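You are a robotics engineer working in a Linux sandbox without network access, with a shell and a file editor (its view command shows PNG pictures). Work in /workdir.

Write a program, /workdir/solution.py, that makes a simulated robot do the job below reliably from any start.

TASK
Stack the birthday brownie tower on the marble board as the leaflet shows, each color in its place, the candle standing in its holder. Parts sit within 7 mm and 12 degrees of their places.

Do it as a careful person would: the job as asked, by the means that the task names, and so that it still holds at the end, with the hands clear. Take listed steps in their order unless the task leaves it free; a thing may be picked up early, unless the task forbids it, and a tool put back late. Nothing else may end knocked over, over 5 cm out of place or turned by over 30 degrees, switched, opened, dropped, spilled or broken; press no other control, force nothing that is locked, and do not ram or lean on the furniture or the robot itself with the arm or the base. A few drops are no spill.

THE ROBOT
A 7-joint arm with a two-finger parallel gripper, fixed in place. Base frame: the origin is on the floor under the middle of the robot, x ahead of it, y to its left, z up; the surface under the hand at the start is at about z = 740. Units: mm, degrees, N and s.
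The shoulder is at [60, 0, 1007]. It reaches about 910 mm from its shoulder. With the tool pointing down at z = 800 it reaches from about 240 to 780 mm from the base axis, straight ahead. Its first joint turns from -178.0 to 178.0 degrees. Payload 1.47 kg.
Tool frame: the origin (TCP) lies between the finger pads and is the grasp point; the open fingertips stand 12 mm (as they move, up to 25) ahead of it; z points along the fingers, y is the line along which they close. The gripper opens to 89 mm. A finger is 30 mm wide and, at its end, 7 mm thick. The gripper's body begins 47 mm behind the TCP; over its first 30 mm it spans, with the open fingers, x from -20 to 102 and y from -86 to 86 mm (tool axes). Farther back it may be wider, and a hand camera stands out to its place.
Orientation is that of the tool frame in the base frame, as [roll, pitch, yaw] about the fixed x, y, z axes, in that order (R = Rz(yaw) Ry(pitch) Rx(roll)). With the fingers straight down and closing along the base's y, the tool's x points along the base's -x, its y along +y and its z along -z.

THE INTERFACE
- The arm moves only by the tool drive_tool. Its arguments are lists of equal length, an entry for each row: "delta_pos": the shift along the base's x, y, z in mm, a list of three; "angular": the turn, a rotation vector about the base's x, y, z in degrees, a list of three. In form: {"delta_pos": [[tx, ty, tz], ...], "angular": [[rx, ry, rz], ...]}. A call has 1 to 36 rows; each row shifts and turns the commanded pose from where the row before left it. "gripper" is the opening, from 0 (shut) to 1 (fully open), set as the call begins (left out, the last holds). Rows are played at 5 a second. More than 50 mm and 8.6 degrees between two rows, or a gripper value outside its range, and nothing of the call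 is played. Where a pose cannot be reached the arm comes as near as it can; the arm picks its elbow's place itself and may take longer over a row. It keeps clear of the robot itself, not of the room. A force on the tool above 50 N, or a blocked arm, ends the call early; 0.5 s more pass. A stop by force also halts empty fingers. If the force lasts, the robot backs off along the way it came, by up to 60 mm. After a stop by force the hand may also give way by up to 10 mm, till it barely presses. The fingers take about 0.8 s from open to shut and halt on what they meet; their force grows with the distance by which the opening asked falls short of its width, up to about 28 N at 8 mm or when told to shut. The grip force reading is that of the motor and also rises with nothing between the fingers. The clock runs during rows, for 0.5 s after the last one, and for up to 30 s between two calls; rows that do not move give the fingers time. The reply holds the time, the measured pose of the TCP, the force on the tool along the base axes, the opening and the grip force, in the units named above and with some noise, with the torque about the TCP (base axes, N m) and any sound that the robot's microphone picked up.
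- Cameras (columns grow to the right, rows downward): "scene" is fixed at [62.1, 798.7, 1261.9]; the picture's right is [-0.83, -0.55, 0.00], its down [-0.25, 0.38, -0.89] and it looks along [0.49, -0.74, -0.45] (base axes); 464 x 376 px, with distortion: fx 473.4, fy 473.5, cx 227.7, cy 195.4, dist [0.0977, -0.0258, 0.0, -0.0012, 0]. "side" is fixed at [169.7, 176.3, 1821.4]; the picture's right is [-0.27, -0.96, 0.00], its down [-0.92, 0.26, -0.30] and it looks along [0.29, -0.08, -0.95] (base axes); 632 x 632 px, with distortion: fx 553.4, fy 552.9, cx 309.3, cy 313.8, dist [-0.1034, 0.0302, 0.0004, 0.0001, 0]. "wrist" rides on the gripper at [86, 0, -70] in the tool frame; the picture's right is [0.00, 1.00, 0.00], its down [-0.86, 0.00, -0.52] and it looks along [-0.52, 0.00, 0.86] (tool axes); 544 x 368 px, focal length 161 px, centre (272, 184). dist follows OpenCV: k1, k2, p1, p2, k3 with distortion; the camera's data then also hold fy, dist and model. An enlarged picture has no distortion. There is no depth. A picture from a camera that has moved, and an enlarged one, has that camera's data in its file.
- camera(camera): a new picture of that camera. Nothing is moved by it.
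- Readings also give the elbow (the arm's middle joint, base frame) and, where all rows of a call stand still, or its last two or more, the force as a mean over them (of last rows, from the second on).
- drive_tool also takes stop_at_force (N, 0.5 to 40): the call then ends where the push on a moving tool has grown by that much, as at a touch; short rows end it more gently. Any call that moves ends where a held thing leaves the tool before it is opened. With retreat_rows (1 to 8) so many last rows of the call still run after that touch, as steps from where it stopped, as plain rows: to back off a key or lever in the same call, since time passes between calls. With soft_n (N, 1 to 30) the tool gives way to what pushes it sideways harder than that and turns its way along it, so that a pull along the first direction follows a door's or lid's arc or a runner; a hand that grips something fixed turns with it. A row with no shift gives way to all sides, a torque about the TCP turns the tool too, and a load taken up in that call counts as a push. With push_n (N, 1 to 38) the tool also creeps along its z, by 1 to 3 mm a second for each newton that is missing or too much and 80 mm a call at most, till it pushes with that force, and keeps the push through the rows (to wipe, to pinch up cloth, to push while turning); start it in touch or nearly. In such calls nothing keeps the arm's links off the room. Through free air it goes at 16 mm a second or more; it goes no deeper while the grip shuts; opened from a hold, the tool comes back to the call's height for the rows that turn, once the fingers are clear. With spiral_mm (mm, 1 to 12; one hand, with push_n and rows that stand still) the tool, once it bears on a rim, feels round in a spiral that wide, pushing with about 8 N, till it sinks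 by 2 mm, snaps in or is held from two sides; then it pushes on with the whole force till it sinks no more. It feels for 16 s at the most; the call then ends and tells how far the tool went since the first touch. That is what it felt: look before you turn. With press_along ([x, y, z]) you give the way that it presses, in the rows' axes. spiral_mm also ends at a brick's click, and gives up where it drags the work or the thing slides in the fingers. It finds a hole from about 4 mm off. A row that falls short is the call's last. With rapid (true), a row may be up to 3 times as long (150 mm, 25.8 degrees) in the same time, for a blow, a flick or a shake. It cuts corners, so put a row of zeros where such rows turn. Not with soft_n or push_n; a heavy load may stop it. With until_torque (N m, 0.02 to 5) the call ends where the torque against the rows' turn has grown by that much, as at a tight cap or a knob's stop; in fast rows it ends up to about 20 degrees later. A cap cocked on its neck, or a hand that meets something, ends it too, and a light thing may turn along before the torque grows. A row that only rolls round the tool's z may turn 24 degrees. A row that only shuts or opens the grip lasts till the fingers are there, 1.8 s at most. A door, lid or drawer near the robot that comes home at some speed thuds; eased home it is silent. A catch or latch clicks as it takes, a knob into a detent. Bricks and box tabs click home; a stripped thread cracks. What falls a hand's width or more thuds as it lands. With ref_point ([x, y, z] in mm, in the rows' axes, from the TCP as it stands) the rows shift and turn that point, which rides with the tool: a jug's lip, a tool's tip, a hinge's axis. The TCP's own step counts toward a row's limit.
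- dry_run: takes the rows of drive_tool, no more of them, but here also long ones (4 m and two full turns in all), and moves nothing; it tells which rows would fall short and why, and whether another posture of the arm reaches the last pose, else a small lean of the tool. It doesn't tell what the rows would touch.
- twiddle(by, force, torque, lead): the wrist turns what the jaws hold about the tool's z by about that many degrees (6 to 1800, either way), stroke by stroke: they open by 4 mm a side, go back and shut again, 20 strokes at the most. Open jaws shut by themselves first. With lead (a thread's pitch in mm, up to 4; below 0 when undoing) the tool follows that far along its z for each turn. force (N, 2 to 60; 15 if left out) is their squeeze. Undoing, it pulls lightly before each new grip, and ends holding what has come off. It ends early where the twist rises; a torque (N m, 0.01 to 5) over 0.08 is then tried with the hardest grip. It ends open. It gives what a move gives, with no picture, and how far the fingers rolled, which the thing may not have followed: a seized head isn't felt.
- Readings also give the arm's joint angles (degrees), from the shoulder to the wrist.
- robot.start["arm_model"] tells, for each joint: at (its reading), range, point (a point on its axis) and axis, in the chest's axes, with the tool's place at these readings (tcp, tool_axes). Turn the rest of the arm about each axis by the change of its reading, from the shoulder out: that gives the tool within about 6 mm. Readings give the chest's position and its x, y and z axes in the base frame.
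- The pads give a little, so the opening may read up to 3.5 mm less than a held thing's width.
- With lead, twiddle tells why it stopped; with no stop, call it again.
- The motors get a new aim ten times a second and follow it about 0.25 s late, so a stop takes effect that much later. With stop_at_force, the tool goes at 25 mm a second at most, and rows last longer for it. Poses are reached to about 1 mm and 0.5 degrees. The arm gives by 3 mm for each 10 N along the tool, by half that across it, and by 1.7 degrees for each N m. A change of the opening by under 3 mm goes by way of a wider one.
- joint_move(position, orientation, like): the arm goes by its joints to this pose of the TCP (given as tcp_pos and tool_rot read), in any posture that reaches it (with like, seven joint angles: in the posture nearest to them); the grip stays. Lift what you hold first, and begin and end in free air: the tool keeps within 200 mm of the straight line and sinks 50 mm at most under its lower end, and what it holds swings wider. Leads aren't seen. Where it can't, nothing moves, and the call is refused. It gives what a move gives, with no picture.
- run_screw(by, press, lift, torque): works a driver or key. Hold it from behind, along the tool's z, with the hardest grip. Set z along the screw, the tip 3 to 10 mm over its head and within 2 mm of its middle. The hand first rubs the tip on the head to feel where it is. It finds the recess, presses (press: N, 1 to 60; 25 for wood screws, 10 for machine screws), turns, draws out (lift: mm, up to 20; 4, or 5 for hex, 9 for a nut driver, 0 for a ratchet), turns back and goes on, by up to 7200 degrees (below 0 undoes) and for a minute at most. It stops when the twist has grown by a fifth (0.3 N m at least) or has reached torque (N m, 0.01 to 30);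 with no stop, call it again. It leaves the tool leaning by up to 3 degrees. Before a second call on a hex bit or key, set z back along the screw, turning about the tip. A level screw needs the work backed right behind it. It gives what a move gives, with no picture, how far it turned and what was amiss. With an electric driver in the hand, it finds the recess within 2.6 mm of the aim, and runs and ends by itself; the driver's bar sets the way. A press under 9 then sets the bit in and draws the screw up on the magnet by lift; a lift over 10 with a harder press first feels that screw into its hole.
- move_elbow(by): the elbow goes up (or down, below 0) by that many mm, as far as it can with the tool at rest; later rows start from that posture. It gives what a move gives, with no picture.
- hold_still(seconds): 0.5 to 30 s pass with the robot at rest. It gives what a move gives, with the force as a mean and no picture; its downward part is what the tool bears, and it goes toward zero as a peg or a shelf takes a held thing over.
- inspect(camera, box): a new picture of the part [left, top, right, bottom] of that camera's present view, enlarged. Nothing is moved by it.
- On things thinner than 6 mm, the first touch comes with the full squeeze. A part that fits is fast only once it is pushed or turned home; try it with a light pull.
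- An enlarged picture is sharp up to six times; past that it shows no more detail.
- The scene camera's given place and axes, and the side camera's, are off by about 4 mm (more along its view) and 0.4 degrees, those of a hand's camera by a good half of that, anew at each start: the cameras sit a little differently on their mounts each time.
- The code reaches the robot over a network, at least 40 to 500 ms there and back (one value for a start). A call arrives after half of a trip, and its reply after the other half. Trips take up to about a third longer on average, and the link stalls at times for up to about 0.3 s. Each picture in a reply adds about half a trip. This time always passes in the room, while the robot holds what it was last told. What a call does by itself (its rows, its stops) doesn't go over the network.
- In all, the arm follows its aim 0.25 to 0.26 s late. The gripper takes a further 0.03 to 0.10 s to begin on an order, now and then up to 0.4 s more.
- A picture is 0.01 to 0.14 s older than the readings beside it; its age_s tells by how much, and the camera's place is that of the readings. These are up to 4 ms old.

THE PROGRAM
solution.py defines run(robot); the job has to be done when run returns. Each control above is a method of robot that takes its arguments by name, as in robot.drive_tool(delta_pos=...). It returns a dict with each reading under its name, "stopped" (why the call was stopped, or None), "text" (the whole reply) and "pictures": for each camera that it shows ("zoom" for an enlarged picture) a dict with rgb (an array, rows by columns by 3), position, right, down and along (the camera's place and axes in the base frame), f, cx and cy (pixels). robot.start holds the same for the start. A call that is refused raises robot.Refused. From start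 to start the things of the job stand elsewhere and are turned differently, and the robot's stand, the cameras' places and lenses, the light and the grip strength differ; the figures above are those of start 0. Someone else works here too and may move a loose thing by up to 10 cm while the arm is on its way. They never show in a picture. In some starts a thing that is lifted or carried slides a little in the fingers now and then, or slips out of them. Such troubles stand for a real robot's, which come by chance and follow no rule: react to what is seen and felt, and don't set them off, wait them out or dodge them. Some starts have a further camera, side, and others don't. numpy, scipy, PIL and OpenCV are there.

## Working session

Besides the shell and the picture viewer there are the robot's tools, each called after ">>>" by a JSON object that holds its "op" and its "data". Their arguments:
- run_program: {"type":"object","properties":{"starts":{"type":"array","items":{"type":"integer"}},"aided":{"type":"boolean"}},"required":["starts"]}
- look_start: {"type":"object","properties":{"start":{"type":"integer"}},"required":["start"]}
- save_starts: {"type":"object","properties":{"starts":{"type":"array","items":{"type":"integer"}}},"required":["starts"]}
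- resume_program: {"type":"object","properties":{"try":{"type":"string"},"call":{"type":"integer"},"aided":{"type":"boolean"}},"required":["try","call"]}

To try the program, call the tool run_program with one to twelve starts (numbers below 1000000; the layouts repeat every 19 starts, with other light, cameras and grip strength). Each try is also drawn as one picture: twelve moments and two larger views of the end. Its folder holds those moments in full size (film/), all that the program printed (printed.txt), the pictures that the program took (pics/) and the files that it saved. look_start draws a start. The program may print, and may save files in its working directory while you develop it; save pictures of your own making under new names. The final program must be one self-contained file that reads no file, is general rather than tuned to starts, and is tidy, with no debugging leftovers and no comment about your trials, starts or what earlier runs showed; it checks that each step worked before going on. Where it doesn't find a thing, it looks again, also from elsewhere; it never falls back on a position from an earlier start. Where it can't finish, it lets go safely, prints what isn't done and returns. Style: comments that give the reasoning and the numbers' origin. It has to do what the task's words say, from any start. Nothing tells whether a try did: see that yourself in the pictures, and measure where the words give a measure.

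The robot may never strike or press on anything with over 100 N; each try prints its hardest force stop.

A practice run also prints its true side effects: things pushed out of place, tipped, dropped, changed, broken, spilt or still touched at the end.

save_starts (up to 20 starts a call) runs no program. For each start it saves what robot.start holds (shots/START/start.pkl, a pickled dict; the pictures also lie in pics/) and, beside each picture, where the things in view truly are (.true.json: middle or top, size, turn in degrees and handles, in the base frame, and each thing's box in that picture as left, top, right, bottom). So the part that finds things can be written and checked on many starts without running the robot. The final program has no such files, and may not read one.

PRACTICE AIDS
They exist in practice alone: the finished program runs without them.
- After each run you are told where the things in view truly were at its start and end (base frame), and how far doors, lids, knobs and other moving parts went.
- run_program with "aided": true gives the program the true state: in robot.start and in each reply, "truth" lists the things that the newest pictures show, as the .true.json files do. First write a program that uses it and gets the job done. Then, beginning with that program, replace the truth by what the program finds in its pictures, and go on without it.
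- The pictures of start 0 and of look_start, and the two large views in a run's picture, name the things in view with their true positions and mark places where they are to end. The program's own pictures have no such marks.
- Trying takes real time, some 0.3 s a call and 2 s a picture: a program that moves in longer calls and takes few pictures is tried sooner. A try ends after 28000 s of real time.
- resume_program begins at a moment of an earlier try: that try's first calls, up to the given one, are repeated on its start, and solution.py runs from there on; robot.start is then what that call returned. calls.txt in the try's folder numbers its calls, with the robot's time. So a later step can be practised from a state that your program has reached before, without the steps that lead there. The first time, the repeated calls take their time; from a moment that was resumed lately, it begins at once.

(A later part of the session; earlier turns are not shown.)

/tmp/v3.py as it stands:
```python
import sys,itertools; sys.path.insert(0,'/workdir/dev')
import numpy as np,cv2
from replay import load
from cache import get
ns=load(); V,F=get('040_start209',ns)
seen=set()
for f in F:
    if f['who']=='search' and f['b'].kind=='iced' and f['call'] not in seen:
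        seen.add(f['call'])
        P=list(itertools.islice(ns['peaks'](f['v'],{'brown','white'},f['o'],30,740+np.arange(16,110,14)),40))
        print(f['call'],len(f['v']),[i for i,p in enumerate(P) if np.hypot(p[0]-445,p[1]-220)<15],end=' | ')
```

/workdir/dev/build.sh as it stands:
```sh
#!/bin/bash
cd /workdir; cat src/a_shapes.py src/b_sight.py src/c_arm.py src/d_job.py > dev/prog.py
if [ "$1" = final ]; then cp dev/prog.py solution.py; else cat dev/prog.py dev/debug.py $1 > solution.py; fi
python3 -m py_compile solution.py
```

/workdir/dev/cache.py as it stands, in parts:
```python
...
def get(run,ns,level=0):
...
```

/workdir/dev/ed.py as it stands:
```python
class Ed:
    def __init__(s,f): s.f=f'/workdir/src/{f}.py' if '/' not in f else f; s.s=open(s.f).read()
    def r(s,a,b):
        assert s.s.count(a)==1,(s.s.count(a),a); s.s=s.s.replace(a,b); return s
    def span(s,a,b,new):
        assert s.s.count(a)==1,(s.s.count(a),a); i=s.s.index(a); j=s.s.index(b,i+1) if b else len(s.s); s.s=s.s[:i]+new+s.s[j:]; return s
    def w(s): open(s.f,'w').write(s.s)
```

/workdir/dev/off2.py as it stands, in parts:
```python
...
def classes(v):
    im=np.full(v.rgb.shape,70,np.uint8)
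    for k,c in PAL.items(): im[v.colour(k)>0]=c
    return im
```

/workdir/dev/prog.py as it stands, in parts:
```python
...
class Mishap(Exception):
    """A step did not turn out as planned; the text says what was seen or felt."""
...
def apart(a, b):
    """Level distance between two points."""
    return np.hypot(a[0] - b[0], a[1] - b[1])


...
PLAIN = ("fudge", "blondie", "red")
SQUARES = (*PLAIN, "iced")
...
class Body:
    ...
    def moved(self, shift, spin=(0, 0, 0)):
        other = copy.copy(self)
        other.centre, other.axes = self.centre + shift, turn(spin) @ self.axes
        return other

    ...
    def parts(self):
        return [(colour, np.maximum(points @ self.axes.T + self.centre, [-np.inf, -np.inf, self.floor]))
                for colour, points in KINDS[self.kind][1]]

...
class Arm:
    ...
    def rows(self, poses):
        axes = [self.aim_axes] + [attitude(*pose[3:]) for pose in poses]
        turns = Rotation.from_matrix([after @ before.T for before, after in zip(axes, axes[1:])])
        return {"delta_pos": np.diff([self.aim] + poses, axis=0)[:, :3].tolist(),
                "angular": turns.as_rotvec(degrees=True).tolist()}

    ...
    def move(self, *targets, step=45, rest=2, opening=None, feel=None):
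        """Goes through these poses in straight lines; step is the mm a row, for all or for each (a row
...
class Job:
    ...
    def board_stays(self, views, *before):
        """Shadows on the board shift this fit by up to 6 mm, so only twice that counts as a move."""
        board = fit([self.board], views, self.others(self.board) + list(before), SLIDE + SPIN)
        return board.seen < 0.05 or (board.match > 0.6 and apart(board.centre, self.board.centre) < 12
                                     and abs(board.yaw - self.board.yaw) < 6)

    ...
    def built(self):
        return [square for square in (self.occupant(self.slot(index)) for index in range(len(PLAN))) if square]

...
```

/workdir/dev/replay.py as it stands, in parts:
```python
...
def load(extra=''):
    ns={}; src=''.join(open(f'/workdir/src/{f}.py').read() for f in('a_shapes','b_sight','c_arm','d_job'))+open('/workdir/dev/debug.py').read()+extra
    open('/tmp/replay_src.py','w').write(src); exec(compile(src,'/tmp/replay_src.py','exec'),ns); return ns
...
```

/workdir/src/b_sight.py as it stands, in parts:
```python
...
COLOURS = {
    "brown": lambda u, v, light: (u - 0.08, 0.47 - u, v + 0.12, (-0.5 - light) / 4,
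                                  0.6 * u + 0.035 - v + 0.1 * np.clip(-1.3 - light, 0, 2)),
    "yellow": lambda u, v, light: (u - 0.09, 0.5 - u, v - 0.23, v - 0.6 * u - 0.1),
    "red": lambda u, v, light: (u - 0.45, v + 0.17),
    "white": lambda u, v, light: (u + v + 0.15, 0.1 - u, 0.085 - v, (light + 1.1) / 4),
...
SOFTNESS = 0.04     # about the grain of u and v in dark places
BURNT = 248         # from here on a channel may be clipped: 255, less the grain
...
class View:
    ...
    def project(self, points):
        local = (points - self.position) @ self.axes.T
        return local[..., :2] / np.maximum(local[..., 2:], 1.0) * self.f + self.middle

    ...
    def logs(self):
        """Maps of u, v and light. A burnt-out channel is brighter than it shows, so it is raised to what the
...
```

```bash
cd /workdir && cat > /tmp/v4.py <<'E'
import sys; sys.path.insert(0,'/workdir/dev')
import numpy as np
from multiprocessing import Pool
def one(run):
    from replay import load
    from cache import get
    ns=load(); V,F=get(run,ns); rng=np.random.default_rng(1); R=[]
    for f in F:
        if f['who']!='board_stays': continue
        b=f['g'][0]
        for d in (25,40,57,80,100):
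            s=ns['heading'](rng.uniform(0,360))*d
            on=lambda t: t.kind!='leaflet' and np.all(abs((t.centre-b.centre)@b.axes)[:2]<110) and t.bottom<b.top+45 and t.kind!='stand'
            o=[t.moved(s) if on(t) else t for t in f['o']]
            g=b.moved(s); n=ns['_fit']([g],f['v'],o,f['fr'])
            R.append((d,n.match,n.seen,ns['apart'](n.centre,g.centre),abs(n.yaw-g.yaw),len(f['v'])))
    return R
with Pool(2) as p: A=np.array(sum(p.map(one,['026_start166','026_start167','026_start169','026_start170']),[]))
near=(A[:,3]<12)&(A[:,4]<6)
print(len(A),'fit stayed near:',near.sum()); print(A[near|(A[:,2]<0.05)].round(2))
E
python3 /tmp/v4.py
```

```text
455 fit stayed near: 90
[[8.000e+01 5.400e-01 5.000e-01 5.070e+00 5.000e-01 1.000e+00]
 [1.000e+02 5.000e-01 4.200e-01 1.181e+01 4.050e+00 1.000e+00]
 [4.000e+01 8.100e-01 5.400e-01 1.054e+01 9.300e-01 1.000e+00]
 [1.000e+02 7.400e-01 1.700e-01 1.125e+01 4.390e+00 1.000e+00]
 [1.000e+02 4.100e-01 3.700e-01 5.670e+00 4.740e+00 1.000e+00]
 [5.700e+01 6.300e-01 4.500e-01 7.600e+00 8.100e-01 1.000e+00]
 [5.700e+01 4.500e-01 1.800e-01 8.540e+00 5.320e+00 1.000e+00]
 [4.000e+01 5.100e-01 1.700e-01 9.270e+00 1.570e+00 1.000e+00]
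 [5.700e+01 4.800e-01 1.700e-01 6.470e+00 6.400e-01 1.000e+00]
 [8.000e+01 5.900e-01 1.100e-01 5.460e+00 1.240e+00 1.000e+00]
 [8.000e+01 4.900e-01 5.700e-01 1.182e+01 3.590e+00 1.000e+00]
 [8.000e+01 4.600e-01 3.900e-01 4.480e+00 2.850e+00 1.000e+00]
 [1.000e+02 5.900e-01 2.500e-01 9.900e+00 5.240e+00 1.000e+00]
 [2.500e+01 4.500e-01 2.200e-01 1.144e+01 1.190e+00 1.000e+00]
 [4.000e+01 3.600e-01 1.900e-01 2.000e+00 9.800e-01 1.000e+00]
 [8.000e+01 3.000e-01 2.200e-01 8.630e+00 1.840e+00 1.000e+00]
 [2.500e+01 5.000e-01 1.400e-01 5.340e+00 1.030e+00 1.000e+00]
 [4.000e+01 3.700e-01 2.400e-01 8.020e+00 1.850e+00 1.000e+00]
 [5.700e+01 2.800e-01 1.600e-01 8.140e+00 4.860e+00 1.000e+00]
 [8.000e+01 3.500e-01 1.700e-01 6.090e+00 5.200e-01 1.000e+00]
 [1.000e+02 2.200e-01 1.500e-01 1.074e+01 5.110e+00 1.000e+00]
 [4.000e+01 3.700e-01 1.900e-01 2.750e+00 7.700e-01 1.000e+00]
 [5.700e+01 3.400e-01 1.200e-01 1.041e+01 1.440e+00 1.000e+00]
 [8.000e+01 4.400e-01 1.500e-01 8.130e+00 2.670e+00 1.000e+00]
 [4.000e+01 5.400e-01 2.800e-01 4.310e+00 5.190e+00 1.000e+00]
 [2.500e+01 8.200e-01 4.400e-01 2.820e+00 1.150e+00 1.000e+00]
 [8.000e+01 4.800e-01 1.500e-01 9.500e+00 3.540e+00 1.000e+00]
 [5.700e+01 5.800e-01 6.000e-01 6.890e+00 0.000e+00 1.000e+00]
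 [4.000e+01 6.700e-01 4.300e-01 1.150e+01 0.000e+00 1.000e+00]
 [1.000e+02 3.400e-01 3.100e-01 4.390e+00 4.890e+00 1.000e+00]
 [2.500e+01 4.600e-01 2.100e-01 5.570e+00 7.300e-01 1.000e+00]
 [4.000e+01 5.900e-01 2.100e-01 6.980e+00 2.500e+00 1.000e+00]
 [4.000e+01 5.000e-01 5.800e-01 1.012e+01 4.800e-01 1.000e+00]
 [4.000e+01 4.500e-01 6.400e-01 2.960e+00 4.500e-01 5.000e+00]
 [4.000e+01 6.600e-01 3.400e-01 0.000e+00 0.000e+00 1.000e+00]
 [5.700e+01 3.500e-01 1.700e-01 7.360e+00 5.440e+00 1.000e+00]
 [8.000e+01 3.400e-01 1.400e-01 9.090e+00 2.800e-01 1.000e+00]
 [4.000e+01 2.700e-01 1.500e-01 4.930e+00 2.100e-01 1.000e+00]
 [2.500e+01 3.900e-01 2.900e-01 1.042e+01 0.000e+00 1.000e+00]
 [5.700e+01 5.900e-01 2.400e-01 4.530e+00 3.340e+00 1.000e+00]
 [1.000e+02 5.300e-01 2.800e-01 4.740e+00 1.550e+00 1.000e+00]
 [2.500e+01 5.400e-01 4.600e-01 1.400e+00 5.800e-01 1.000e+00]
 [5.700e+01 5.700e-01 4.200e-01 1.069e+01 1.050e+00 1.000e+00]
 [8.000e+01 5.300e-01 3.700e-01 9.070e+00 2.270e+00 1.000e+00]
 [5.700e+01 4.900e-01 4.400e-01 1.159e+01 1.050e+00 1.000e+00]
 [2.500e+01 8.200e-01 4.600e-01 5.760e+00 2.800e-01 1.000e+00]
 [2.500e+01 5.900e-01 3.800e-01 4.410e+00 9.000e-02 1.000e+00]
 [5.700e+01 5.000e-01 2.300e-01 9.570e+00 4.850e+00 1.000e+00]
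 [4.000e+01 5.500e-01 3.500e-01 7.110e+00 1.790e+00 1.000e+00]
 [5.700e+01 5.700e-01 5.000e-01 1.970e+00 2.020e+00 1.000e+00]
 [8.000e+01 4.400e-01 1.700e-01 3.970e+00 6.600e-01 1.000e+00]
 [5.700e+01 4.400e-01 1.700e-01 8.340e+00 4.700e+00 1.000e+00]
 [8.000e+01 3.800e-01 3.600e-01 4.470e+00 5.300e-01 1.000e+00]
 [1.000e+02 3.400e-01 2.100e-01 9.950e+00 4.860e+00 1.000e+00]
 [5.700e+01 4.800e-01 2.500e-01 8.700e+00 8.300e-01 1.000e+00]
 [1.000e+02 4.700e-01 2.000e-01 9.070e+00 2.370e+00 1.000e+00]
 [8.000e+01 4.300e-01 3.900e-01 5.600e+00 5.000e-02 1.000e+00]
 [1.000e+02 5.700e-01 2.600e-01 1.128e+01 5.390e+00 1.000e+00]
 [2.500e+01 4.400e-01 2.100e-01 1.107e+01 4.700e-01 1.000e+00]
 [4.000e+01 3.400e-01 1.800e-01 5.100e-01 8.400e-01 1.000e+00]
 [8.000e+01 3.100e-01 2.000e-01 1.149e+01 1.420e+00 1.000e+00]
 [2.500e+01 5.100e-01 1.400e-01 3.920e+00 7.900e-01 1.000e+00]
 [4.000e+01 3.400e-01 2.700e-01 3.850e+00 4.710e+00 1.000e+00]
 [8.000e+01 3.300e-01 1.600e-01 3.620e+00 2.000e-01 1.000e+00]
 [4.000e+01 3.200e-01 1.800e-01 3.140e+00 3.800e-01 1.000e+00]
 [5.700e+01 3.500e-01 1.100e-01 8.050e+00 1.380e+00 1.000e+00]
 [8.000e+01 3.800e-01 1.500e-01 4.360e+00 3.540e+00 1.000e+00]
 [4.000e+01 5.400e-01 2.900e-01 4.570e+00 4.820e+00 1.000e+00]
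 [8.000e+01 7.600e-01 1.900e-01 1.149e+01 5.400e-01 1.000e+00]
 [2.500e+01 8.200e-01 4.300e-01 7.010e+00 2.800e-01 1.000e+00]
 [2.500e+01 5.900e-01 3.900e-01 5.050e+00 6.000e-01 1.000e+00]
 [5.700e+01 5.100e-01 2.300e-01 1.012e+01 4.040e+00 1.000e+00]
 [4.000e+01 5.300e-01 2.300e-01 1.046e+01 1.230e+00 1.000e+00]
 [2.500e+01 5.700e-01 2.400e-01 2.960e+00 2.500e-01 1.000e+00]
 [4.000e+01 6.200e-01 2.500e-01 3.680e+00 1.450e+00 1.000e+00]
 [5.700e+01 5.100e-01 1.600e-01 3.540e+00 2.420e+00 1.000e+00]
 [8.000e+01 3.700e-01 2.400e-01 1.004e+01 5.430e+00 1.000e+00]
 [5.700e+01 4.800e-01 3.400e-01 2.200e+00 1.610e+00 1.000e+00]
 [8.000e+01 6.200e-01 2.100e-01 2.900e+00 1.500e+00 1.000e+00]
 [2.500e+01 4.600e-01 1.900e-01 4.850e+00 3.400e-01 1.000e+00]
 [4.000e+01 3.600e-01 2.200e-01 6.070e+00 1.490e+00 1.000e+00]
 [8.000e+01 3.800e-01 3.800e-01 9.820e+00 4.340e+00 1.000e+00]
 [4.000e+01 2.700e-01 1.400e-01 2.730e+00 3.900e-01 1.000e+00]
 [8.000e+01 3.400e-01 1.800e-01 5.990e+00 1.270e+00 1.000e+00]
 [4.000e+01 3.600e-01 1.900e-01 3.850e+00 5.900e-01 1.000e+00]
 [5.700e+01 3.300e-01 1.300e-01 7.450e+00 7.900e-01 1.000e+00]
 [8.000e+01 4.200e-01 1.600e-01 4.910e+00 5.240e+00 1.000e+00]
 [4.000e+01 5.100e-01 2.700e-01 5.390e+00 5.840e+00 1.000e+00]
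 [1.000e+02 4.400e-01 3.700e-01 3.620e+00 1.310e+00 1.000e+00]
 [1.000e+02 5.600e-01 3.200e-01 1.175e+01 4.400e-01 1.000e+00]]
```

```bash
cd /workdir && cat > /tmp/e.py <<'E'
import sys; sys.path.insert(0,'/workdir/dev')
from ed import Ed
Ed('d_job').r('''        """Shadows on the board shift this fit by up to 6 mm, so only twice that counts as a move."""
''','''        """Shadows on the board shift this fit by up to 6 mm, so only twice that counts as a move. They
        also take up to 0.4 off the match, when little of the board shows between the squares."""
''').r('''(board.match > 0.6 and apart(board.centre''','''(board.match > 0.5 and apart(board.centre''').r('''        if not self.board_stays([view]):
            raise Mishap("the board is no longer where it was")
        for square in self.built():''','''        for square in self.built():''').r('''        if found.match < (0.75 if body.kind in SQUARES else 0.5) or np.linalg.norm(found.centre - body.centre) > 12:
''','''        least = 0.75 if body.kind in PLAIN else 0.65 if body.kind == "iced" else 0.5    # icing may merge with glare
        if found.match < least or np.linalg.norm(found.centre - body.centre) > 12:
''').w()
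E
python3 /tmp/e.py; dev/build.sh; time python3 dev/refit.py 410 board,iced,holder,candle,hole,blondie,red,stand 026_start166 026_start167 026_start169 026_start170 025_start156 032_start202
```

```text
board_stays    board    n141 shift med 0.9 max 20.6 (169@193) match med 0.86 (was 0.88) min 0.64 (was 0.71 156@384) seen min 0.11
examine        blondie  n 10 shift med 0.6 max  5.4 (156@128) match med 0.78 (was 0.78) min 0.71 (was 0.73 156@151) seen min 0.69
examine        candle   n 39 shift med 0.3 max  1.3 (156@201) match med 0.87 (was 0.87) min 0.66 (was 0.66 156@53) seen min 0.84
examine        holder   n 24 shift med 1.0 max  4.5 (167@442) match med 0.86 (was 0.93) min 0.75 (was 0.93 169@337) seen min 0.82
examine        iced     n  6 shift med 1.1 max  1.2 (169@279) match med 0.70 (was 0.88) min 0.68 (was 0.90 169@279) seen min 0.93
examine        red      n  2 shift med 0.1 max  0.1 (170@245) match med 0.91 (was 0.94) min 0.91 (was 0.94 170@245) seen min 0.99
find_hole      hole     n 12 shift med 0.1 max  0.1 (170@347) match med 0.85 (was 0.85) min 0.76 (was 0.77 167@466) seen min 0.88
measure_load   blondie  n 24 shift med 0.4 max  1.7 (167@116) match med 0.98 (was 0.98) min 0.95 (was 0.99 170@66) seen min 0.73
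measure_load   candle   n  5 shift med 0.2 max  0.3 (156@187) match med 0.91 (was 0.89) min 0.81 (was 0.78 156@187) seen min 0.44
measure_load   holder   n  4 shift med 0.2 max  0.4 (167@426) match med 0.85 (was 0.87) min 0.84 (was 0.87 156@436) seen min 0.31
measure_load   iced     n  6 shift med 10.7 max 15.5 (170@273) match med 0.81 (was 0.96) min 0.79 (was 0.96 202@262) seen min 0.55
measure_load   red      n 12 shift med 0.2 max  0.6 (202@235) match med 0.94 (was 0.93) min 0.88 (was 0.87 156@384) seen min 0.81
measure_load/s candle   n  8 shift med 0.0 max  0.0 (166@358) match med 0.92 (was 0.92) min 0.84 (was 0.84 166@358) seen min 0.36
measure_load/s holder   n  8 shift med 0.0 max  0.0 (166@313) match med 0.89 (was 0.89) min 0.87 (was 0.87 170@303) seen min 0.23
measure_pin    holder   n  8 shift med 5.0 max  9.3 (167@467) match med 0.89 (was 0.87) min 0.87 (was 0.92 156@466) seen min 0.84
measure_pin    iced     n  8 shift med 4.4 max 10.4 (167@424) match med 0.89 (was 0.91) min 0.84 (was 0.89 167@424) seen min 0.77
measure_pin/s  holder   n 16 shift med 1.6 max 18.0 (170@350) match med 0.93 (was 0.93) min 0.91 (was 0.84 170@350) seen min 0.91
measure_pin/s  iced     n 16 shift med 1.2 max 17.7 (170@305) match med 0.93 (was 0.91) min 0.88 (was 0.85 166@315) seen min 0.44
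refit          blondie  n212 shift med 0.5 max 45.1 (166@128) match med 0.96 (was 0.97) min 0.37 (was 0.98 167@266) seen min 0.56
refit          candle   n 11 shift med 0.1 max  0.2 (156@138) match med 0.79 (was 0.78) min 0.52 (was 0.51 156@138) seen min 0.83
refit          holder   n 12 shift med 0.1 max  0.8 (169@361) match med 0.86 (was 0.86) min 0.67 (was 0.85 169@361) seen min 0.94
refit          iced     n 60 shift med 0.5 max 56.4 (169@140) match med 0.83 (was 0.88) min 0.63 (was 0.87 169@140) seen min 0.40
refit          red      n107 shift med 0.1 max  0.5 (166@226) match med 0.97 (was 0.97) min 0.64 (was 0.55 169@236) seen min 0.78
refit          stand    n 11 shift med 0.5 max  1.5 (156@115) match med 0.66 (was 0.72) min 0.59 (was 0.71 156@138) seen min 0.68
search         blondie  n 80 shift med 0.7 max 27.4 (156@22) match med 0.74 (was 0.75) min 0.47 (was 0.97 169@26) seen min 0.73
search         iced     n 43 shift med 0.5 max  1.6 (156@22) match med 0.73 (was 0.79) min 0.72 (was 0.82 167@30) seen min 0.91
search         red      n 13 shift med 0.2 max  2.8 (156@22) match med 0.91 (was 0.92) min 0.76 (was 0.90 167@26) seen min 0.91
search         stand    n 43 shift med 0.5 max  4.6 (156@22) match med 0.75 (was 0.77) min 0.50 (was 0.72 156@22) seen min 0.51
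real	0m27.196s
user	0m45.748s
sys	0m2.247s
```

>>> {"op": "run_program", "data": {"starts": [209], "aided": true}}

```text
start 209: the program ran to its end; ended at 608 s after 399 calls; force stops 0; side effects: none; picture: runs/042_start209/film.png
truly, at the start (base frame, mm): marble board middle [584.0, 3.0, 749.0], turned -91.0 degrees; fudge brownie middle [457.0, 292.0, 758.0], turned -101.0 degrees; blondie middle [648.0, -344.0, 758.0], turned -76.0 degrees; blondie middle [482.0, 436.0, 758.0], turned -98.0 degrees; blondie middle [557.0, -291.0, 758.0], turned -79.0 degrees; blondie middle [520.0, 208.0, 758.0], turned -103.0 degrees; fudge brownie middle [613.0, -202.0, 758.0], turned -73.0 degrees; fudge brownie middle [545.0, 351.0, 758.0], turned -98.0 degrees; fudge brownie middle [574.0, -362.0, 758.0], turned -76.0 degrees; fudge brownie middle [470.0, 364.0, 758.0], turned -96.0 degrees; red velvet square middle [591.0, -433.0, 758.0], turned -76.0 degrees; fudge brownie middle [532.0, 280.0, 758.0], turned -95.0 degrees; fudge brownie middle [630.0, -273.0, 758.0], turned -79.0 degrees; red velvet square middle [539.0, -220.0, 758.0], turned -76.0 degrees; iced square middle [445.0, 220.0, 758.0], turned -100.0 degrees; candle holder middle [788.0, -157.0, 762.0], turned -93.0 degrees
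truly, at the end (base frame, mm): marble board middle [584.0, 3.0, 749.0], turned -91.0 degrees; fudge brownie middle [641.0, -55.0, 772.0], turned -92.0 degrees; blondie middle [585.0, 59.0, 772.0], turned -1.0 degrees; blondie middle [582.0, -55.0, 772.0], turned -92.0 degrees; blondie middle [525.0, 4.0, 772.0], turned -91.0 degrees; blondie middle [641.0, 0.0, 772.0], turned 179.0 degrees; fudge brownie middle [583.0, 1.0, 772.0], turned -92.0 degrees; fudge brownie middle [527.0, 62.0, 772.0], turned -92.0 degrees; fudge brownie middle [613.0, 30.0, 800.0], turned -91.0 degrees; fudge brownie middle [556.0, -26.0, 800.0], turned 179.0 degrees; red velvet square middle [555.0, 34.0, 800.0], turned -91.0 degrees; fudge brownie middle [644.0, 59.0, 772.0], turned -92.0 degrees; fudge brownie middle [526.0, -57.0, 772.0], turned -92.0 degrees; red velvet square middle [613.0, -28.0, 800.0], turned -1.0 degrees; iced square middle [582.0, 3.0, 828.0], turned -91.0 degrees; candle holder middle [581.0, 2.0, 842.0], turned -95.0 degrees
Looking again (Mishap): the red is no longer where it was
The tower stands, with holder and candle.
off: 2.2 2.0 2.0 1.0 1.4 2.0 1.0 1.4 4.0 1.0 2.2 1.4 2.2 2.0 3.2
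calls 398 t 608 cpu 23
```

```bash
cd /workdir && grep -n "iced\|holder\|candle\|hole\|  ->" runs/042_start209/trace.txt | grep -v "fit search" | cut -c1-175 | tail -62; grep "refit blondie" runs/042_start209/trace.txt | awk '{for(i=1;i<=NF;i++) if($i=="m") print $(i+1)}' | sort | head -5 | xargs
```

```text
277:[194 t=305]   -> [523.8, -55.5, 830.0] [524.89, -54.12, 828.64, -1.55, 0.0] w 42.2 load [1.02, 0.0, 23.84] 0.0
280:[195 t=308]   -> [524.3, -56.6, 795.0] [524.89, -54.12, 795.0, -1.55, 0.0] w 42.2 load [1.02, 0.0, 23.84] 0.0
299:[207 t=324]   -> [573.0, -362.8, 783.1] [574.0, -361.29, 782.99, 12.42, 0.0] w 41.9 load [1.27, 0.0, 24.12] 0.1
304:[212 t=331]   -> [611.6, 29.9, 856.0] [612.71, 31.79, 856.66, -1.55, 0.1] w 41.9 load [1.27, 0.0, 24.12] 0.1
307:[213 t=334]   -> [611.8, 29.8, 825.3] [612.71, 31.79, 825.3, -1.55, 0.1] w 41.9 load [1.27, 0.0, 24.12] 0.1
315:[223 t=347]   -> [537.8, -221.7, 782.0] [538.5, -219.34, 781.42, 12.47, 0.0] w 42.1 load [1.24, 0.0, 24.58] -0.1
320:[228 t=354]   -> [611.4, -28.4, 857.7] [613.0, -27.03, 857.39, 88.45, -0.1] w 42.1 load [1.24, 0.0, 24.58] -0.1
323:[229 t=358]   -> [613.1, -29.8, 824.0] [613.0, -27.03, 824.0, 88.45, -0.1] w 42.1 load [1.24, 0.0, 24.58] -0.1
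331:[239 t=371]   -> [468.6, 360.9, 781.0] [468.84, 362.61, 780.42, 82.82, 0.0] w 41.9 load [1.73, 0.0, 24.58] 0.0
336:[245 t=380]   -> [552.8, -25.0, 858.0] [554.34, -23.42, 857.94, -1.55, 0.0] w 41.9 load [1.73, 0.0, 24.58] 0.0
339:[246 t=384]   -> [553.0, -25.5, 823.1] [554.34, -23.42, 823.1, -1.55, 0.0] w 41.9 load [1.73, 0.0, 24.58] 0.0
360:[266 t=415]    fit refit iced [445.9, 222.4, 758.7] yaw -11.8 lean 0.0 m 0.82 s 0.90 d [0.5, 0.4, 0.0] err [0.9, 2.4, 0.7] -1.8 tilt 0
388:[284 t=442]   -> [624.9, -356.3, 782.8] [624.52, -355.61, 782.03, 13.88, 0.0] w 42.2 load [-0.2, 0.0, 24.77] 0.0
393:[288 t=448]   -> [556.2, 34.9, 857.8] [556.42, 34.78, 858.48, -1.55, 0.0] w 42.2 load [-0.2, 0.0, 24.77] 0.0
396:[289 t=451]   -> [555.2, 34.5, 824.8] [556.42, 34.78, 824.8, -1.55, 0.0] w 42.2 load [-0.2, 0.0, 24.77] 0.0
416:[297 t=460]    fit refit iced [446.9, 220.1, 760.9] yaw -11.1 lean 0.0 m 0.90 s 0.80 d [1.6, -2.0, 2.2] err [1.9, 0.1, 2.9] -1.1 tilt 0
418:[301 t=466]   -> [445.3, 220.0, 785.8] [446.95, 220.05, 784.92, -11.12, 0.0] w 42.0 load [1.61, 0.0, 24.88] 0.0
420:[304 t=469]    fit measure_load iced [583.0, 3.1, 869.7] yaw 178.5 lean 0.8 m 0.94 s 0.54 d [0.6, -0.0, -1.6] err [2.0, 0.1, 1.7] -0.5 tilt 0
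423:[307 t=474]   -> [582.6, 2.4, 886.9] [583.32, 3.23, 885.34, -1.55, 0.0] w 42.0 load [1.61, 0.0, 24.88] 0.0
426:[308 t=477]   -> [582.3, 2.9, 856.0] [583.32, 3.23, 856.0, -1.55, 0.0] w 42.0 load [1.61, 0.0, 24.88] 0.0
428:[311 t=480]    fit refit iced [583.5, 3.4, 828.7] yaw -2.6 lean 0.0 m 0.85 s 0.52 d [-0.4, 0.6, 0.0] err [1.5, 0.4, 0.7] -1.6 tilt 0
443:[313 t=483]    fit refit iced [582.2, 3.2, 828.7] yaw -1.1 lean 0.0 m 0.83 s 0.39 d [-1.3, -0.1, 0.0] err [0.2, 0.2, 0.7] -0.1 tilt 0
444:[313 t=483] plant holder
446:[313 t=483] examine holder
450:[322 t=495]    fit examine holder [787.4, -158.8, 763.3] yaw -1.6 lean 5.8 m 0.88 s 1.00 d [1.4, 2.2, 0.6] err [-0.6, -1.8, 1.3] 1.4 tilt 0
451:[322 t=495]    fit examine holder [787.2, -158.5, 763.0] yaw -0.9 lean 0.0 m 0.87 s 0.98 d [-0.3, 0.3, -0.3] err [-0.8, -1.5, 1.0] 2.1 tilt 0
453:[325 t=498]    fit refit holder [787.2, -156.5, 763.0] yaw -2.4 lean 0.0 m 0.89 s 1.00 d [0.1, 2.1, 0.0] err [-0.8, 0.5, 1.0] 0.6 tilt 0
455:[330 t=505]   -> [782.2, -160.0, 820.0] [783.97, -158.33, 819.74, 30.0, 25.0] w 12.9 load [-9.92, 0.0, 32.1] 25.0
457:[333 t=509]    fit refit iced [581.7, 3.2, 828.7] yaw -1.4 lean 0.0 m 0.83 s 0.44 d [-0.5, -0.0, 0.0] err [-0.3, 0.2, 0.7] -0.4 tilt 0
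458:[333 t=509]    fit find_hole hole [581.8, 3.1, 842.7] yaw 0.0 lean 0.0 m 0.95 s 0.93 d [0.1, -0.1, 0.0] 
459:[334 t=509]    fit measure_pin iced [583.3, 5.5, 826.3] yaw -1.4 lean 0.0 m 0.92 s 0.76 d [1.5, 2.4, -2.5] err [1.3, 2.5, -1.7] -0.4 tilt 0
460:[334 t=509]    fit measure_pin iced [581.6, 3.2, 828.5] yaw -1.4 lean 0.0 m 0.93 s 0.79 d [-0.2, 0.1, -0.2] err [-0.4, 0.2, 0.5] -0.4 tilt 0
461:[334 t=509]    fit measure_load holder [558.9, -9.7, 873.4] yaw -152.1 lean 0.8 m 0.93 s 0.31 d [0.7, 0.4, 1.6] err [-0.1, 0.3, 2.4] 32.9 tilt 1
462:[336 t=511]    fit measure_pin iced [583.0, 5.6, 826.0] yaw -1.4 lean 0.0 m 0.91 s 0.76 d [1.1, 2.5, -2.7] err [1.0, 2.6, -2.0] -0.4 tilt 0
463:[336 t=511]    fit measure_pin iced [581.9, 3.1, 828.7] yaw -1.4 lean 0.0 m 0.92 s 0.79 d [0.1, 0.0, -0.0] err [-0.1, 0.1, 0.7] -0.4 tilt 0
464:[336 t=511]    fit measure_load holder [581.2, 2.3, 866.7] yaw -152.1 lean 0.1 m 0.90 s 0.28 d [-0.6, -0.3, -0.1] err [0.2, 0.3, 2.7] 32.9 tilt 1
466:[337 t=513]   -> [577.3, 0.8, 891.9] [577.36, 1.22, 892.33, 27.79, 25.59] w 12.9 load [-9.18, -0.0, 30.71] 25.37
469:[340 t=521] examine holder
476:[351 t=538]    fit examine holder [581.6, 3.0, 842.2] yaw 3.1 lean 1.1 m 0.91 s 0.92 d [-0.2, 0.2, -0.5] err [0.6, 0.0, 0.2] 7.1 tilt 0
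477:[351 t=538]    fit examine holder [581.6, 3.1, 842.3] yaw 3.3 lean 0.0 m 0.91 s 0.94 d [0.0, 0.1, 0.1] err [0.6, 0.1, 0.3] 7.3 tilt 0
493:[353 t=542]    fit refit iced [581.1, 2.6, 828.7] yaw -2.1 lean 0.0 m 0.84 s 0.45 d [-0.7, -0.5, 0.0] err [-0.9, -0.4, 0.7] -1.1 tilt 0
494:[353 t=542] plant candle
496:[353 t=542] examine candle
500:[362 t=552]    fit examine candle [784.9, -212.8, 773.3] yaw 1.9 lean 0.2 m 0.86 s 0.88 d [1.9, 2.2, -3.4] 
501:[362 t=552]    fit examine candle [784.8, -212.8, 772.6] yaw 10.5 lean 0.3 m 0.84 s 0.85 d [-0.0, -0.0, -4.1] 
502:[362 t=552]    fit examine candle [784.8, -212.8, 773.4] yaw 1.1 lean 0.0 m 0.88 s 0.96 d [-0.1, 0.0, 0.1] 
504:[365 t=556]    fit refit candle [784.5, -209.9, 773.4] yaw 7.2 lean 0.0 m 0.82 s 0.93 d [-0.3, 2.9, 0.0] 
506:[370 t=564]   -> [780.3, -209.2, 823.5] [780.94, -208.94, 824.55, -15.0, 25.0] w 6.6 load [-8.6, 0.0, 25.24] 24.9
508:[373 t=567]    fit refit holder [581.4, 3.3, 842.3] yaw 4.4 lean 0.0 m 0.85 s 0.98 d [-0.2, 0.2, 0.0] err [0.4, 0.3, 0.3] 8.4 tilt 0
509:[373 t=567]    fit find_hole hole [581.5, 3.4, 857.3] yaw 0.0 lean 0.0 m 0.88 s 0.84 d [0.0, 0.1, 0.0] 
510:[374 t=567]    fit measure_pin holder [582.7, 5.4, 840.4] yaw 4.4 lean 0.0 m 0.89 s 0.87 d [1.3, 2.0, -1.9] err [1.7, 2.4, -1.6] 8.4 tilt 0
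511:[374 t=567]    fit measure_pin holder [581.7, 3.0, 843.1] yaw 4.4 lean 0.0 m 0.92 s 0.97 d [0.2, -0.4, 0.7] err [0.7, -0.0, 1.1] 8.4 tilt 0
512:[374 t=567]    fit measure_load candle [561.6, -10.0, 901.0] yaw -152.1 lean 0.0 m 0.95 s 0.38 d [0.4, 0.2, 1.1] 
513:[376 t=569]    fit measure_pin holder [582.9, 5.4, 840.4] yaw 4.4 lean 0.0 m 0.89 s 0.87 d [1.4, 2.1, -1.9] err [1.9, 2.4, -1.6] 8.4 tilt 0
514:[376 t=569]    fit measure_pin holder [581.7, 3.0, 843.1] yaw 4.4 lean 0.0 m 0.92 s 0.98 d [0.2, -0.4, 0.8] err [0.7, -0.0, 1.1] 8.4 tilt 0
515:[376 t=569]    fit measure_load candle [581.9, 1.5, 894.7] yaw -152.1 lean 0.5 m 0.95 s 0.36 d [-0.2, -0.1, 0.2] 
517:[380 t=576]   -> [578.8, 1.5, 916.4] [578.04, 2.48, 917.03, 27.76, 25.04] w 6.6 load [-7.86, 0.0, 24.12] 24.53
520:[383 t=584] examine candle
524:[392 t=597]    fit examine candle [580.5, 2.6, 874.3] yaw -1.2 lean 0.7 m 0.89 s 1.03 d [-0.2, 0.3, 2.9] 
525:[392 t=597]    fit examine candle [580.5, 2.7, 873.9] yaw 1.3 lean 0.9 m 0.85 s 1.02 d [-0.0, 0.0, 2.5] 
526:[392 t=597]    fit examine candle [580.7, 2.7, 874.3] yaw -3.2 lean 0.0 m 0.90 s 0.94 d [0.1, 0.0, 0.1] 
542:[394 t=601]    fit refit iced [581.6, 2.6, 828.7] yaw -2.6 lean 0.0 m 0.84 s 0.44 d [0.5, 0.0, 0.0] err [-0.4, -0.4, 0.7] -1.6 tilt 0
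0.94 0.94 0.95 0.96 0.96
```

```bash
cd /workdir && cat > /tmp/v5.py <<'E'
import sys; sys.path.insert(0,'/workdir/dev')
import numpy as np,cv2
from replay import load
from cache import get
from off2 import classes
ns=load(); rows=[]
for run,call,kind in (('026_start166',128,'blondie'),('026_start167',266,'blondie'),('026_start170',273,'iced'),('026_start169',337,'holder')):
    V,F=get(run,ns,410)
    fs=[f for f in F if f['call']==call and f['b'].kind==kind]
    v=fs[0]['v'][0]; im=np.hstack([v.rgb.astype(np.uint8),classes(v)])
    for f in fs:
        n=ns['_fit'](f['g'],f['v'],f['o'],f['fr'],**f['k']); print(run,call,f['who'],(n.centre-f['b'].centre).round(1),round(n.match,2))
        for body,off,c in ((f['b'],0,(0,255,0)),(n,544,(0,255,255))):
            for _,pts in body.parts(): cv2.polylines(im,[cv2.convexHull((v.project(pts)+[off,0]).astype(np.int32))],True,c,1)
    rows.append(cv2.resize(im,(816,276),interpolation=cv2.INTER_AREA))
cv2.imwrite('/tmp/m.png',np.vstack(rows)[...,::-1])
E
python3 /tmp/v5.py
```

```text
026_start166 128 refit [ -2.9  -3.3 -44.9] 0.56
026_start167 266 refit [0.  0.1 0. ] 0.97
026_start167 266 refit [ 0.8 -0.1  0. ] 0.37
026_start167 266 refit [ 1.3 -0.4  0. ] 0.44
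026_start167 266 refit [1.5 0.3 0. ] 0.95
026_start170 273 measure_load [ 5.6 -0.1 14.5] 0.81
026_start169 337 examine [ 0.8 -0.3 -4. ] 0.75
026_start169 337 examine [ 0.9 -0.3 -4.2] 0.75
```

View /tmp/m.png

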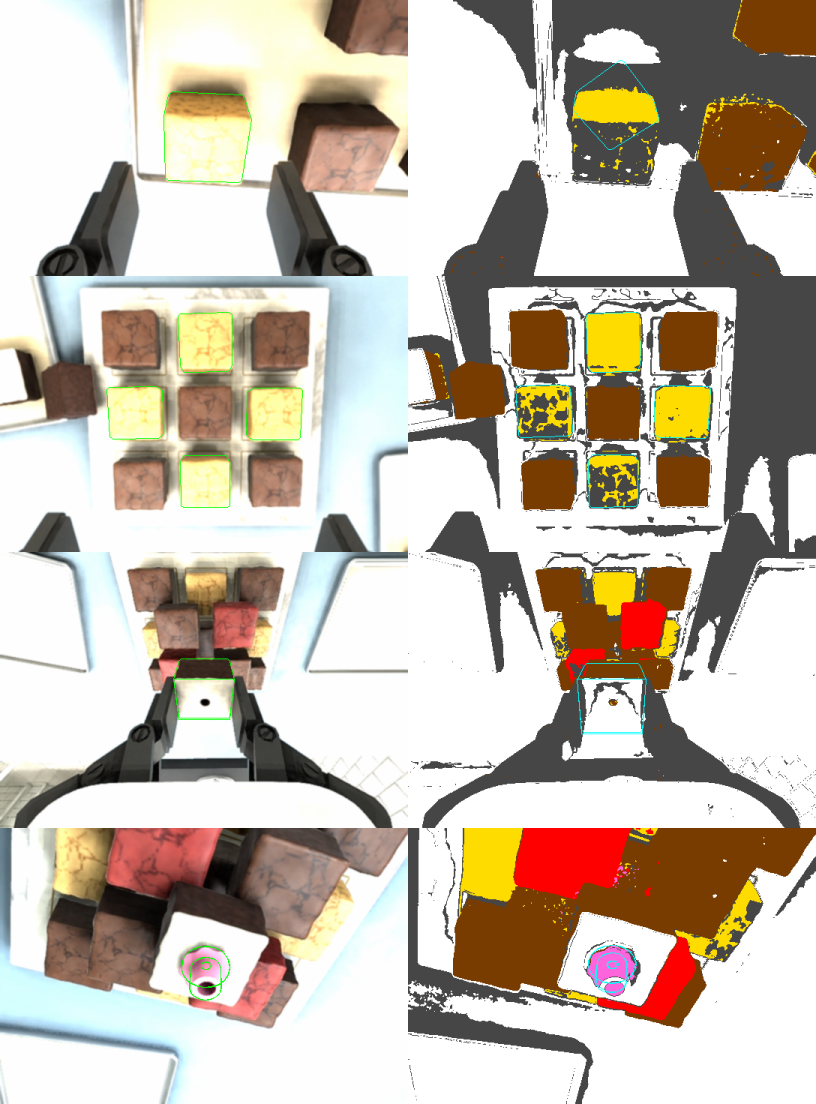

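```bash
cd /workdir && cat > /tmp/e.py <<'E'
import sys; sys.path.insert(0,'/workdir/dev')
from ed import Ed
Ed('b_sight').span('''            votes = np.clip(np.min(COLOURS[name]''','''        return self.maps[name]''','''            votes = self.maps[name] = np.clip(np.min(COLOURS[name](*self.logs()), axis=0) / SOFTNESS, -1, 1)
            # With green burnt out, all that lacks a fifth of the paper's blue may be yellower than it shows.
            creamy = (self.rgb[..., 1] > BURNT) & (self.rgb[..., 2] < min(BURNT, 0.8 * self.white[2]))
            if name in ("white", "yellow"):
                votes[creamy & (votes > 0 if name == "white" else votes < 0)] = 0
''').w()
Ed('d_job').r('''        if found.match > 0.5 and np.linalg.norm(found.centre - expected.centre) > noise:
''','''        # Nothing pushes a square up in the fingers, but glare behind its icing makes it seem nearer.
        risen = found.kind in SQUARES and found.centre[2] > expected.centre[2] + 4
        if found.match > 0.5 and not risen and np.linalg.norm(found.centre - expected.centre) > noise:
''').w()
E
python3 /tmp/e.py; dev/build.sh; python3 dev/refit.py 410 blondie,stand 026_start166 026_start167 026_start169 026_start170 025_start156 032_start202; echo; python3 dev/refit.py 0 blondie,stand 040_start209 040_start313;  grep -h "fit measure_load \(fudge\|blondie\|red\|iced\)" runs/02[0-9]_*/trace.txt runs/03[0-3]_*/trace.txt | sed 's/.* d \[\([^]]*\)\].*/\1/' | tr -d , | awk '{print $3}' | sort -n | awk '{a[NR]=$0} END{print NR, a[1],a[2],a[3],a[int(NR/2)],a[NR-5],a[NR-4],a[NR-3],a[NR-2],a[NR-1],a[NR]}'
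```

```text
examine        blondie  n 10 shift med 0.5 max  5.4 (156@128) match med 0.78 (was 0.78) min 0.71 (was 0.73 156@151) seen min 0.69
measure_load   blondie  n 24 shift med 0.2 max  1.1 (167@116) match med 0.99 (was 0.98) min 0.97 (was 0.97 156@96) seen min 0.73
refit          blondie  n212 shift med 0.3 max  4.1 (166@128) match med 0.97 (was 0.97) min 0.73 (was 0.73 156@161) seen min 0.34
refit          stand    n 11 shift med 0.8 max  1.7 (156@161) match med 0.75 (was 0.72) min 0.67 (was 0.67 167@54) seen min 0.56
search         blondie  n 80 shift med 0.6 max 27.4 (156@22) match med 0.74 (was 0.75) min 0.60 (was 0.83 156@22) seen min 0.48
search         stand    n 43 shift med 0.5 max  4.8 (156@22) match med 0.77 (was 0.77) min 0.59 (was 0.72 156@22) seen min 0.42

examine        blondie  n  5 shift med 0.3 max  0.4 (209@64) match med 0.98 (was 0.89) min 0.97 (was 0.89 209@64) seen min 0.96
measure_load   blondie  n  8 shift med 0.0 max  0.3 (209@89) match med 0.98 (was 0.98) min 0.96 (was 0.96 209@120) seen min 0.86
refit          blondie  n101 shift med 0.0 max  0.6 (209@233) match med 0.98 (was 0.98) min 0.93 (was 0.93 209@233) seen min 0.58
refit          stand    n 12 shift med 0.9 max  1.3 (209@361) match med 0.77 (was 0.78) min 0.66 (was 0.68 209@227) seen min 0.82
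search         blondie  n 38 shift med 0.4 max  2.0 (209@26) match med 0.81 (was 0.78) min 0.68 (was 0.70 209@26) seen min 0.74
search         stand    n 11 shift med 0.0 max  1.7 (209@26) match med 0.75 (was 0.76) min 0.70 (was 0.70 313@26) seen min 0.90
419 -12.0 -8.0 -7.2 -1.3 1.7 2.0 2.0 2.2 2.4 2.8
```

```bash
cd /workdir && cat > /tmp/v6.py <<'E'
import sys,itertools,re; sys.path.insert(0,'/workdir/dev')
import numpy as np
from multiprocessing import Pool
def one(run):
    from replay import load
    from cache import get
    ns=load(); V,F=get(run,ns); out=[]
    old={}; exec(open('/workdir/dev/good6_final.py').read(),old)
    done=set()
    for f in F:
        if f['who']!='search': continue
        key=(f['call'],len(f['o']),f['b'].kind)
        if key in done: continue
        done.add(key); kind=f['b'].kind
        cols={c for c,_ in ns['KINDS'][kind][1]}
        A=[list(itertools.islice(n['peaks'](f['v'],cols,f['o'],60 if kind=='stand' else 30,740+np.arange(16,110,14)),8)) for n in (old,ns)]
        best=max([g for g in F if g['who']=='search' and (g['call'],len(g['o']),g['b'].kind)==key],key=lambda g:g['b'].match*min(1,g['b'].seen/.8))['b']
        rank=[min([i for i,p in enumerate(P) if ns['apart'](p,best.centre)<30] or [9]) for P in A]
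        dist=[min([ns['apart'](p,best.centre) for p in P] or [99]) for P in A]
        if rank[1]>3 or dist[1]>dist[0]+5: out.append(f'{run} {key} m{best.match:.2f} rank {rank} dist {np.round(dist)}')
        if (f['call'],) not in done:
            done.add((f['call'],))
            for kind,col,size in (('holder','pink',12),('candle','blue',3)):
                o=[t for t in f['o'] if t.kind!=kind]
                P=[next(n['peaks'](f['v'],{col},o,size,740+np.arange(4,150,8)),None) for n in (old,ns)]
                if P[0] is None or P[1] is None or np.linalg.norm(P[0]-P[1])>4: out.append(f'{run} {f["call"]} {kind} {P}')
    return out+[f'{run} {len(done)} checked']
with Pool(2) as p:
    for o in p.imap(one,['026_start166','026_start167','026_start169','026_start170','025_start156','032_start202','040_start313']): print('\n'.join(o))
E
time python3 /tmp/v6.py
```

```text
026_start166 (26, 8, 'blondie') m0.96 rank [2, 2] dist [ 4. 13.]
026_start166 18 checked
026_start167 (26, 4, 'fudge') m0.91 rank [5, 5] dist [3. 3.]
026_start167 22 checked
026_start169 (26, 8, 'blondie') m0.97 rank [1, 1] dist [ 8. 14.]
026_start169 140 holder [array([867., -83., 760.]), array([861., -83., 768.])]
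026_start169 19 checked
026_start170 (26, 8, 'blondie') m0.97 rank [4, 2] dist [ 4. 15.]
026_start170 18 checked
025_start156 231 candle [None, None]
025_start156 32 checked
032_start202 18 checked
040_start313 (26, 4, 'fudge') m0.92 rank [0, 4] dist [1. 4.]
040_start313 16 checked
real	0m33.201s
user	0m59.426s
sys	0m1.060s
```

```bash
cd /workdir && cat > /tmp/e.py <<'E'
import sys; sys.path.insert(0,'/workdir/dev')
from ed import Ed
Ed('b_sight').span('''        # A patch counts for more than''','''    layers = np.array(layers)''','''        patch = cv2.blur(total, (width, width))
        if "white" in colours:
            patch -= 0.7 * cv2.blur(total, (33, 33))    # white that goes on for 100 mm is glare
        # Rays through like things in a row also meet in the air, so the lower place counts more.
        layers.append(patch / len(views) * (1 - 0.001 * (level - levels[0])))
''').w()
E
python3 /tmp/e.py; dev/build.sh; python3 /tmp/v6.py; python3 /tmp/v3.py; cat > /tmp/v7.py <<'E'
import sys; sys.path.insert(0,'/workdir/dev')
import numpy as np
from replay import load
from cache import get
ns=load()
for run,level in [('040_start209',0),('041_start209',0),('040_start313',0)]+[(r,l) for r in ('026_start166','026_start167','026_start169','026_start170') for l in (0,410,450)]:
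    V,F=get(run,ns,level); b=[f for f in F if f['who']=='board_stays'][0]['g'][0]
    print(run,level,[len(ns['find_marks'](V[k],b)[1]) for k in sorted(V) if not V[k].scene][1:6])
E
sed -i 's/for k in sorted(V) if not V\[k\].scene\]/for k in sorted(V)[:8] if not V[k].scene]/' /tmp/v7.py; python3 /tmp/v7.py
```

```text
026_start166 18 checked
026_start167 (26, 4, 'fudge') m0.91 rank [5, 5] dist [3. 3.]
026_start167 22 checked
026_start169 19 checked
026_start170 (26, 8, 'blondie') m0.97 rank [4, 4] dist [4. 4.]
026_start170 18 checked
025_start156 231 candle [None, None]
025_start156 32 checked
032_start202 (26, 8, 'blondie') m0.96 rank [4, 4] dist [4. 4.]
032_start202 18 checked
040_start313 16 checked
26 7 [0] | 30 7 [0] | 227 7 [2] | 231 7 [2] | 332 7 [2] | 336 7 [2] | 361 7 [0] | 365 7 [0] | 390 7 [2] | 394 7 [2] | 419 7 [0] | 423 7 [0] | 448 7 [0] | 452 7 [0] | 477 7 [0] | 481 7 [0] | 506 7 [1] | 510 7 [1] | 535 7 [1] | 539 7 [1] | 564 7 [0] | 568 7 [0] | 593 7 [2] | 597 7 [2] | 622 7 [0] | 626 7 [0] | 040_start209 0 [180, 159, 163, 153, 180]
041_start209 0 [180, 160, 166, 161, 180]
040_start313 0 [0, 180, 158, 176, 161]
026_start166 0 [180, 177, 180, 176, 180]
026_start166 410 [148, 49, 127, 92, 48]
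026_start166 450 [91, 34, 91, 71, 0]
026_start167 0 [111, 180, 175, 180, 176]
026_start167 410 [1, 62, 5, 26, 0]
026_start167 450 [3, 15, 3, 16, 0]
026_start169 0 [180, 176, 180, 177, 180]
026_start169 410 [180, 145, 178, 168, 180]
026_start169 450 [163, 99, 163, 136, 154]
026_start170 0 [180, 175, 180, 177, 180]
026_start170 410 [180, 159, 180, 156, 180]
026_start170 450 [180, 148, 177, 125, 179]
```

```bash
cd /workdir && cat > /tmp/e.py <<'E'
import sys; sys.path.insert(0,'/workdir/dev')
from ed import Ed
Ed('d_job').r('''        if min(len(pixels) for *_, pixels in shots) < 60:
''','''        if np.median([len(pixels) for *_, pixels in shots]) < len(marks) / 3:
''').w()
E
python3 /tmp/e.py; cat dev/build.sh; dev/build.sh final; awk 'length>120{print FILENAME": "FNR}' solution.py; python3 -m pyflakes solution.py 2>&1 | head; cp -r src dev/src_good7; cp solution.py dev/good7_final.py; wc -l solution.py
```

```text
#!/bin/bash
cd /workdir; cat src/a_shapes.py src/b_sight.py src/c_arm.py src/d_job.py > dev/prog.py
if [ "$1" = final ]; then cp dev/prog.py solution.py; else cat dev/prog.py dev/debug.py $1 > solution.py; fi
python3 -m py_compile solution.py
python3.13: No module named pyflakes
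1494 solution.py
```

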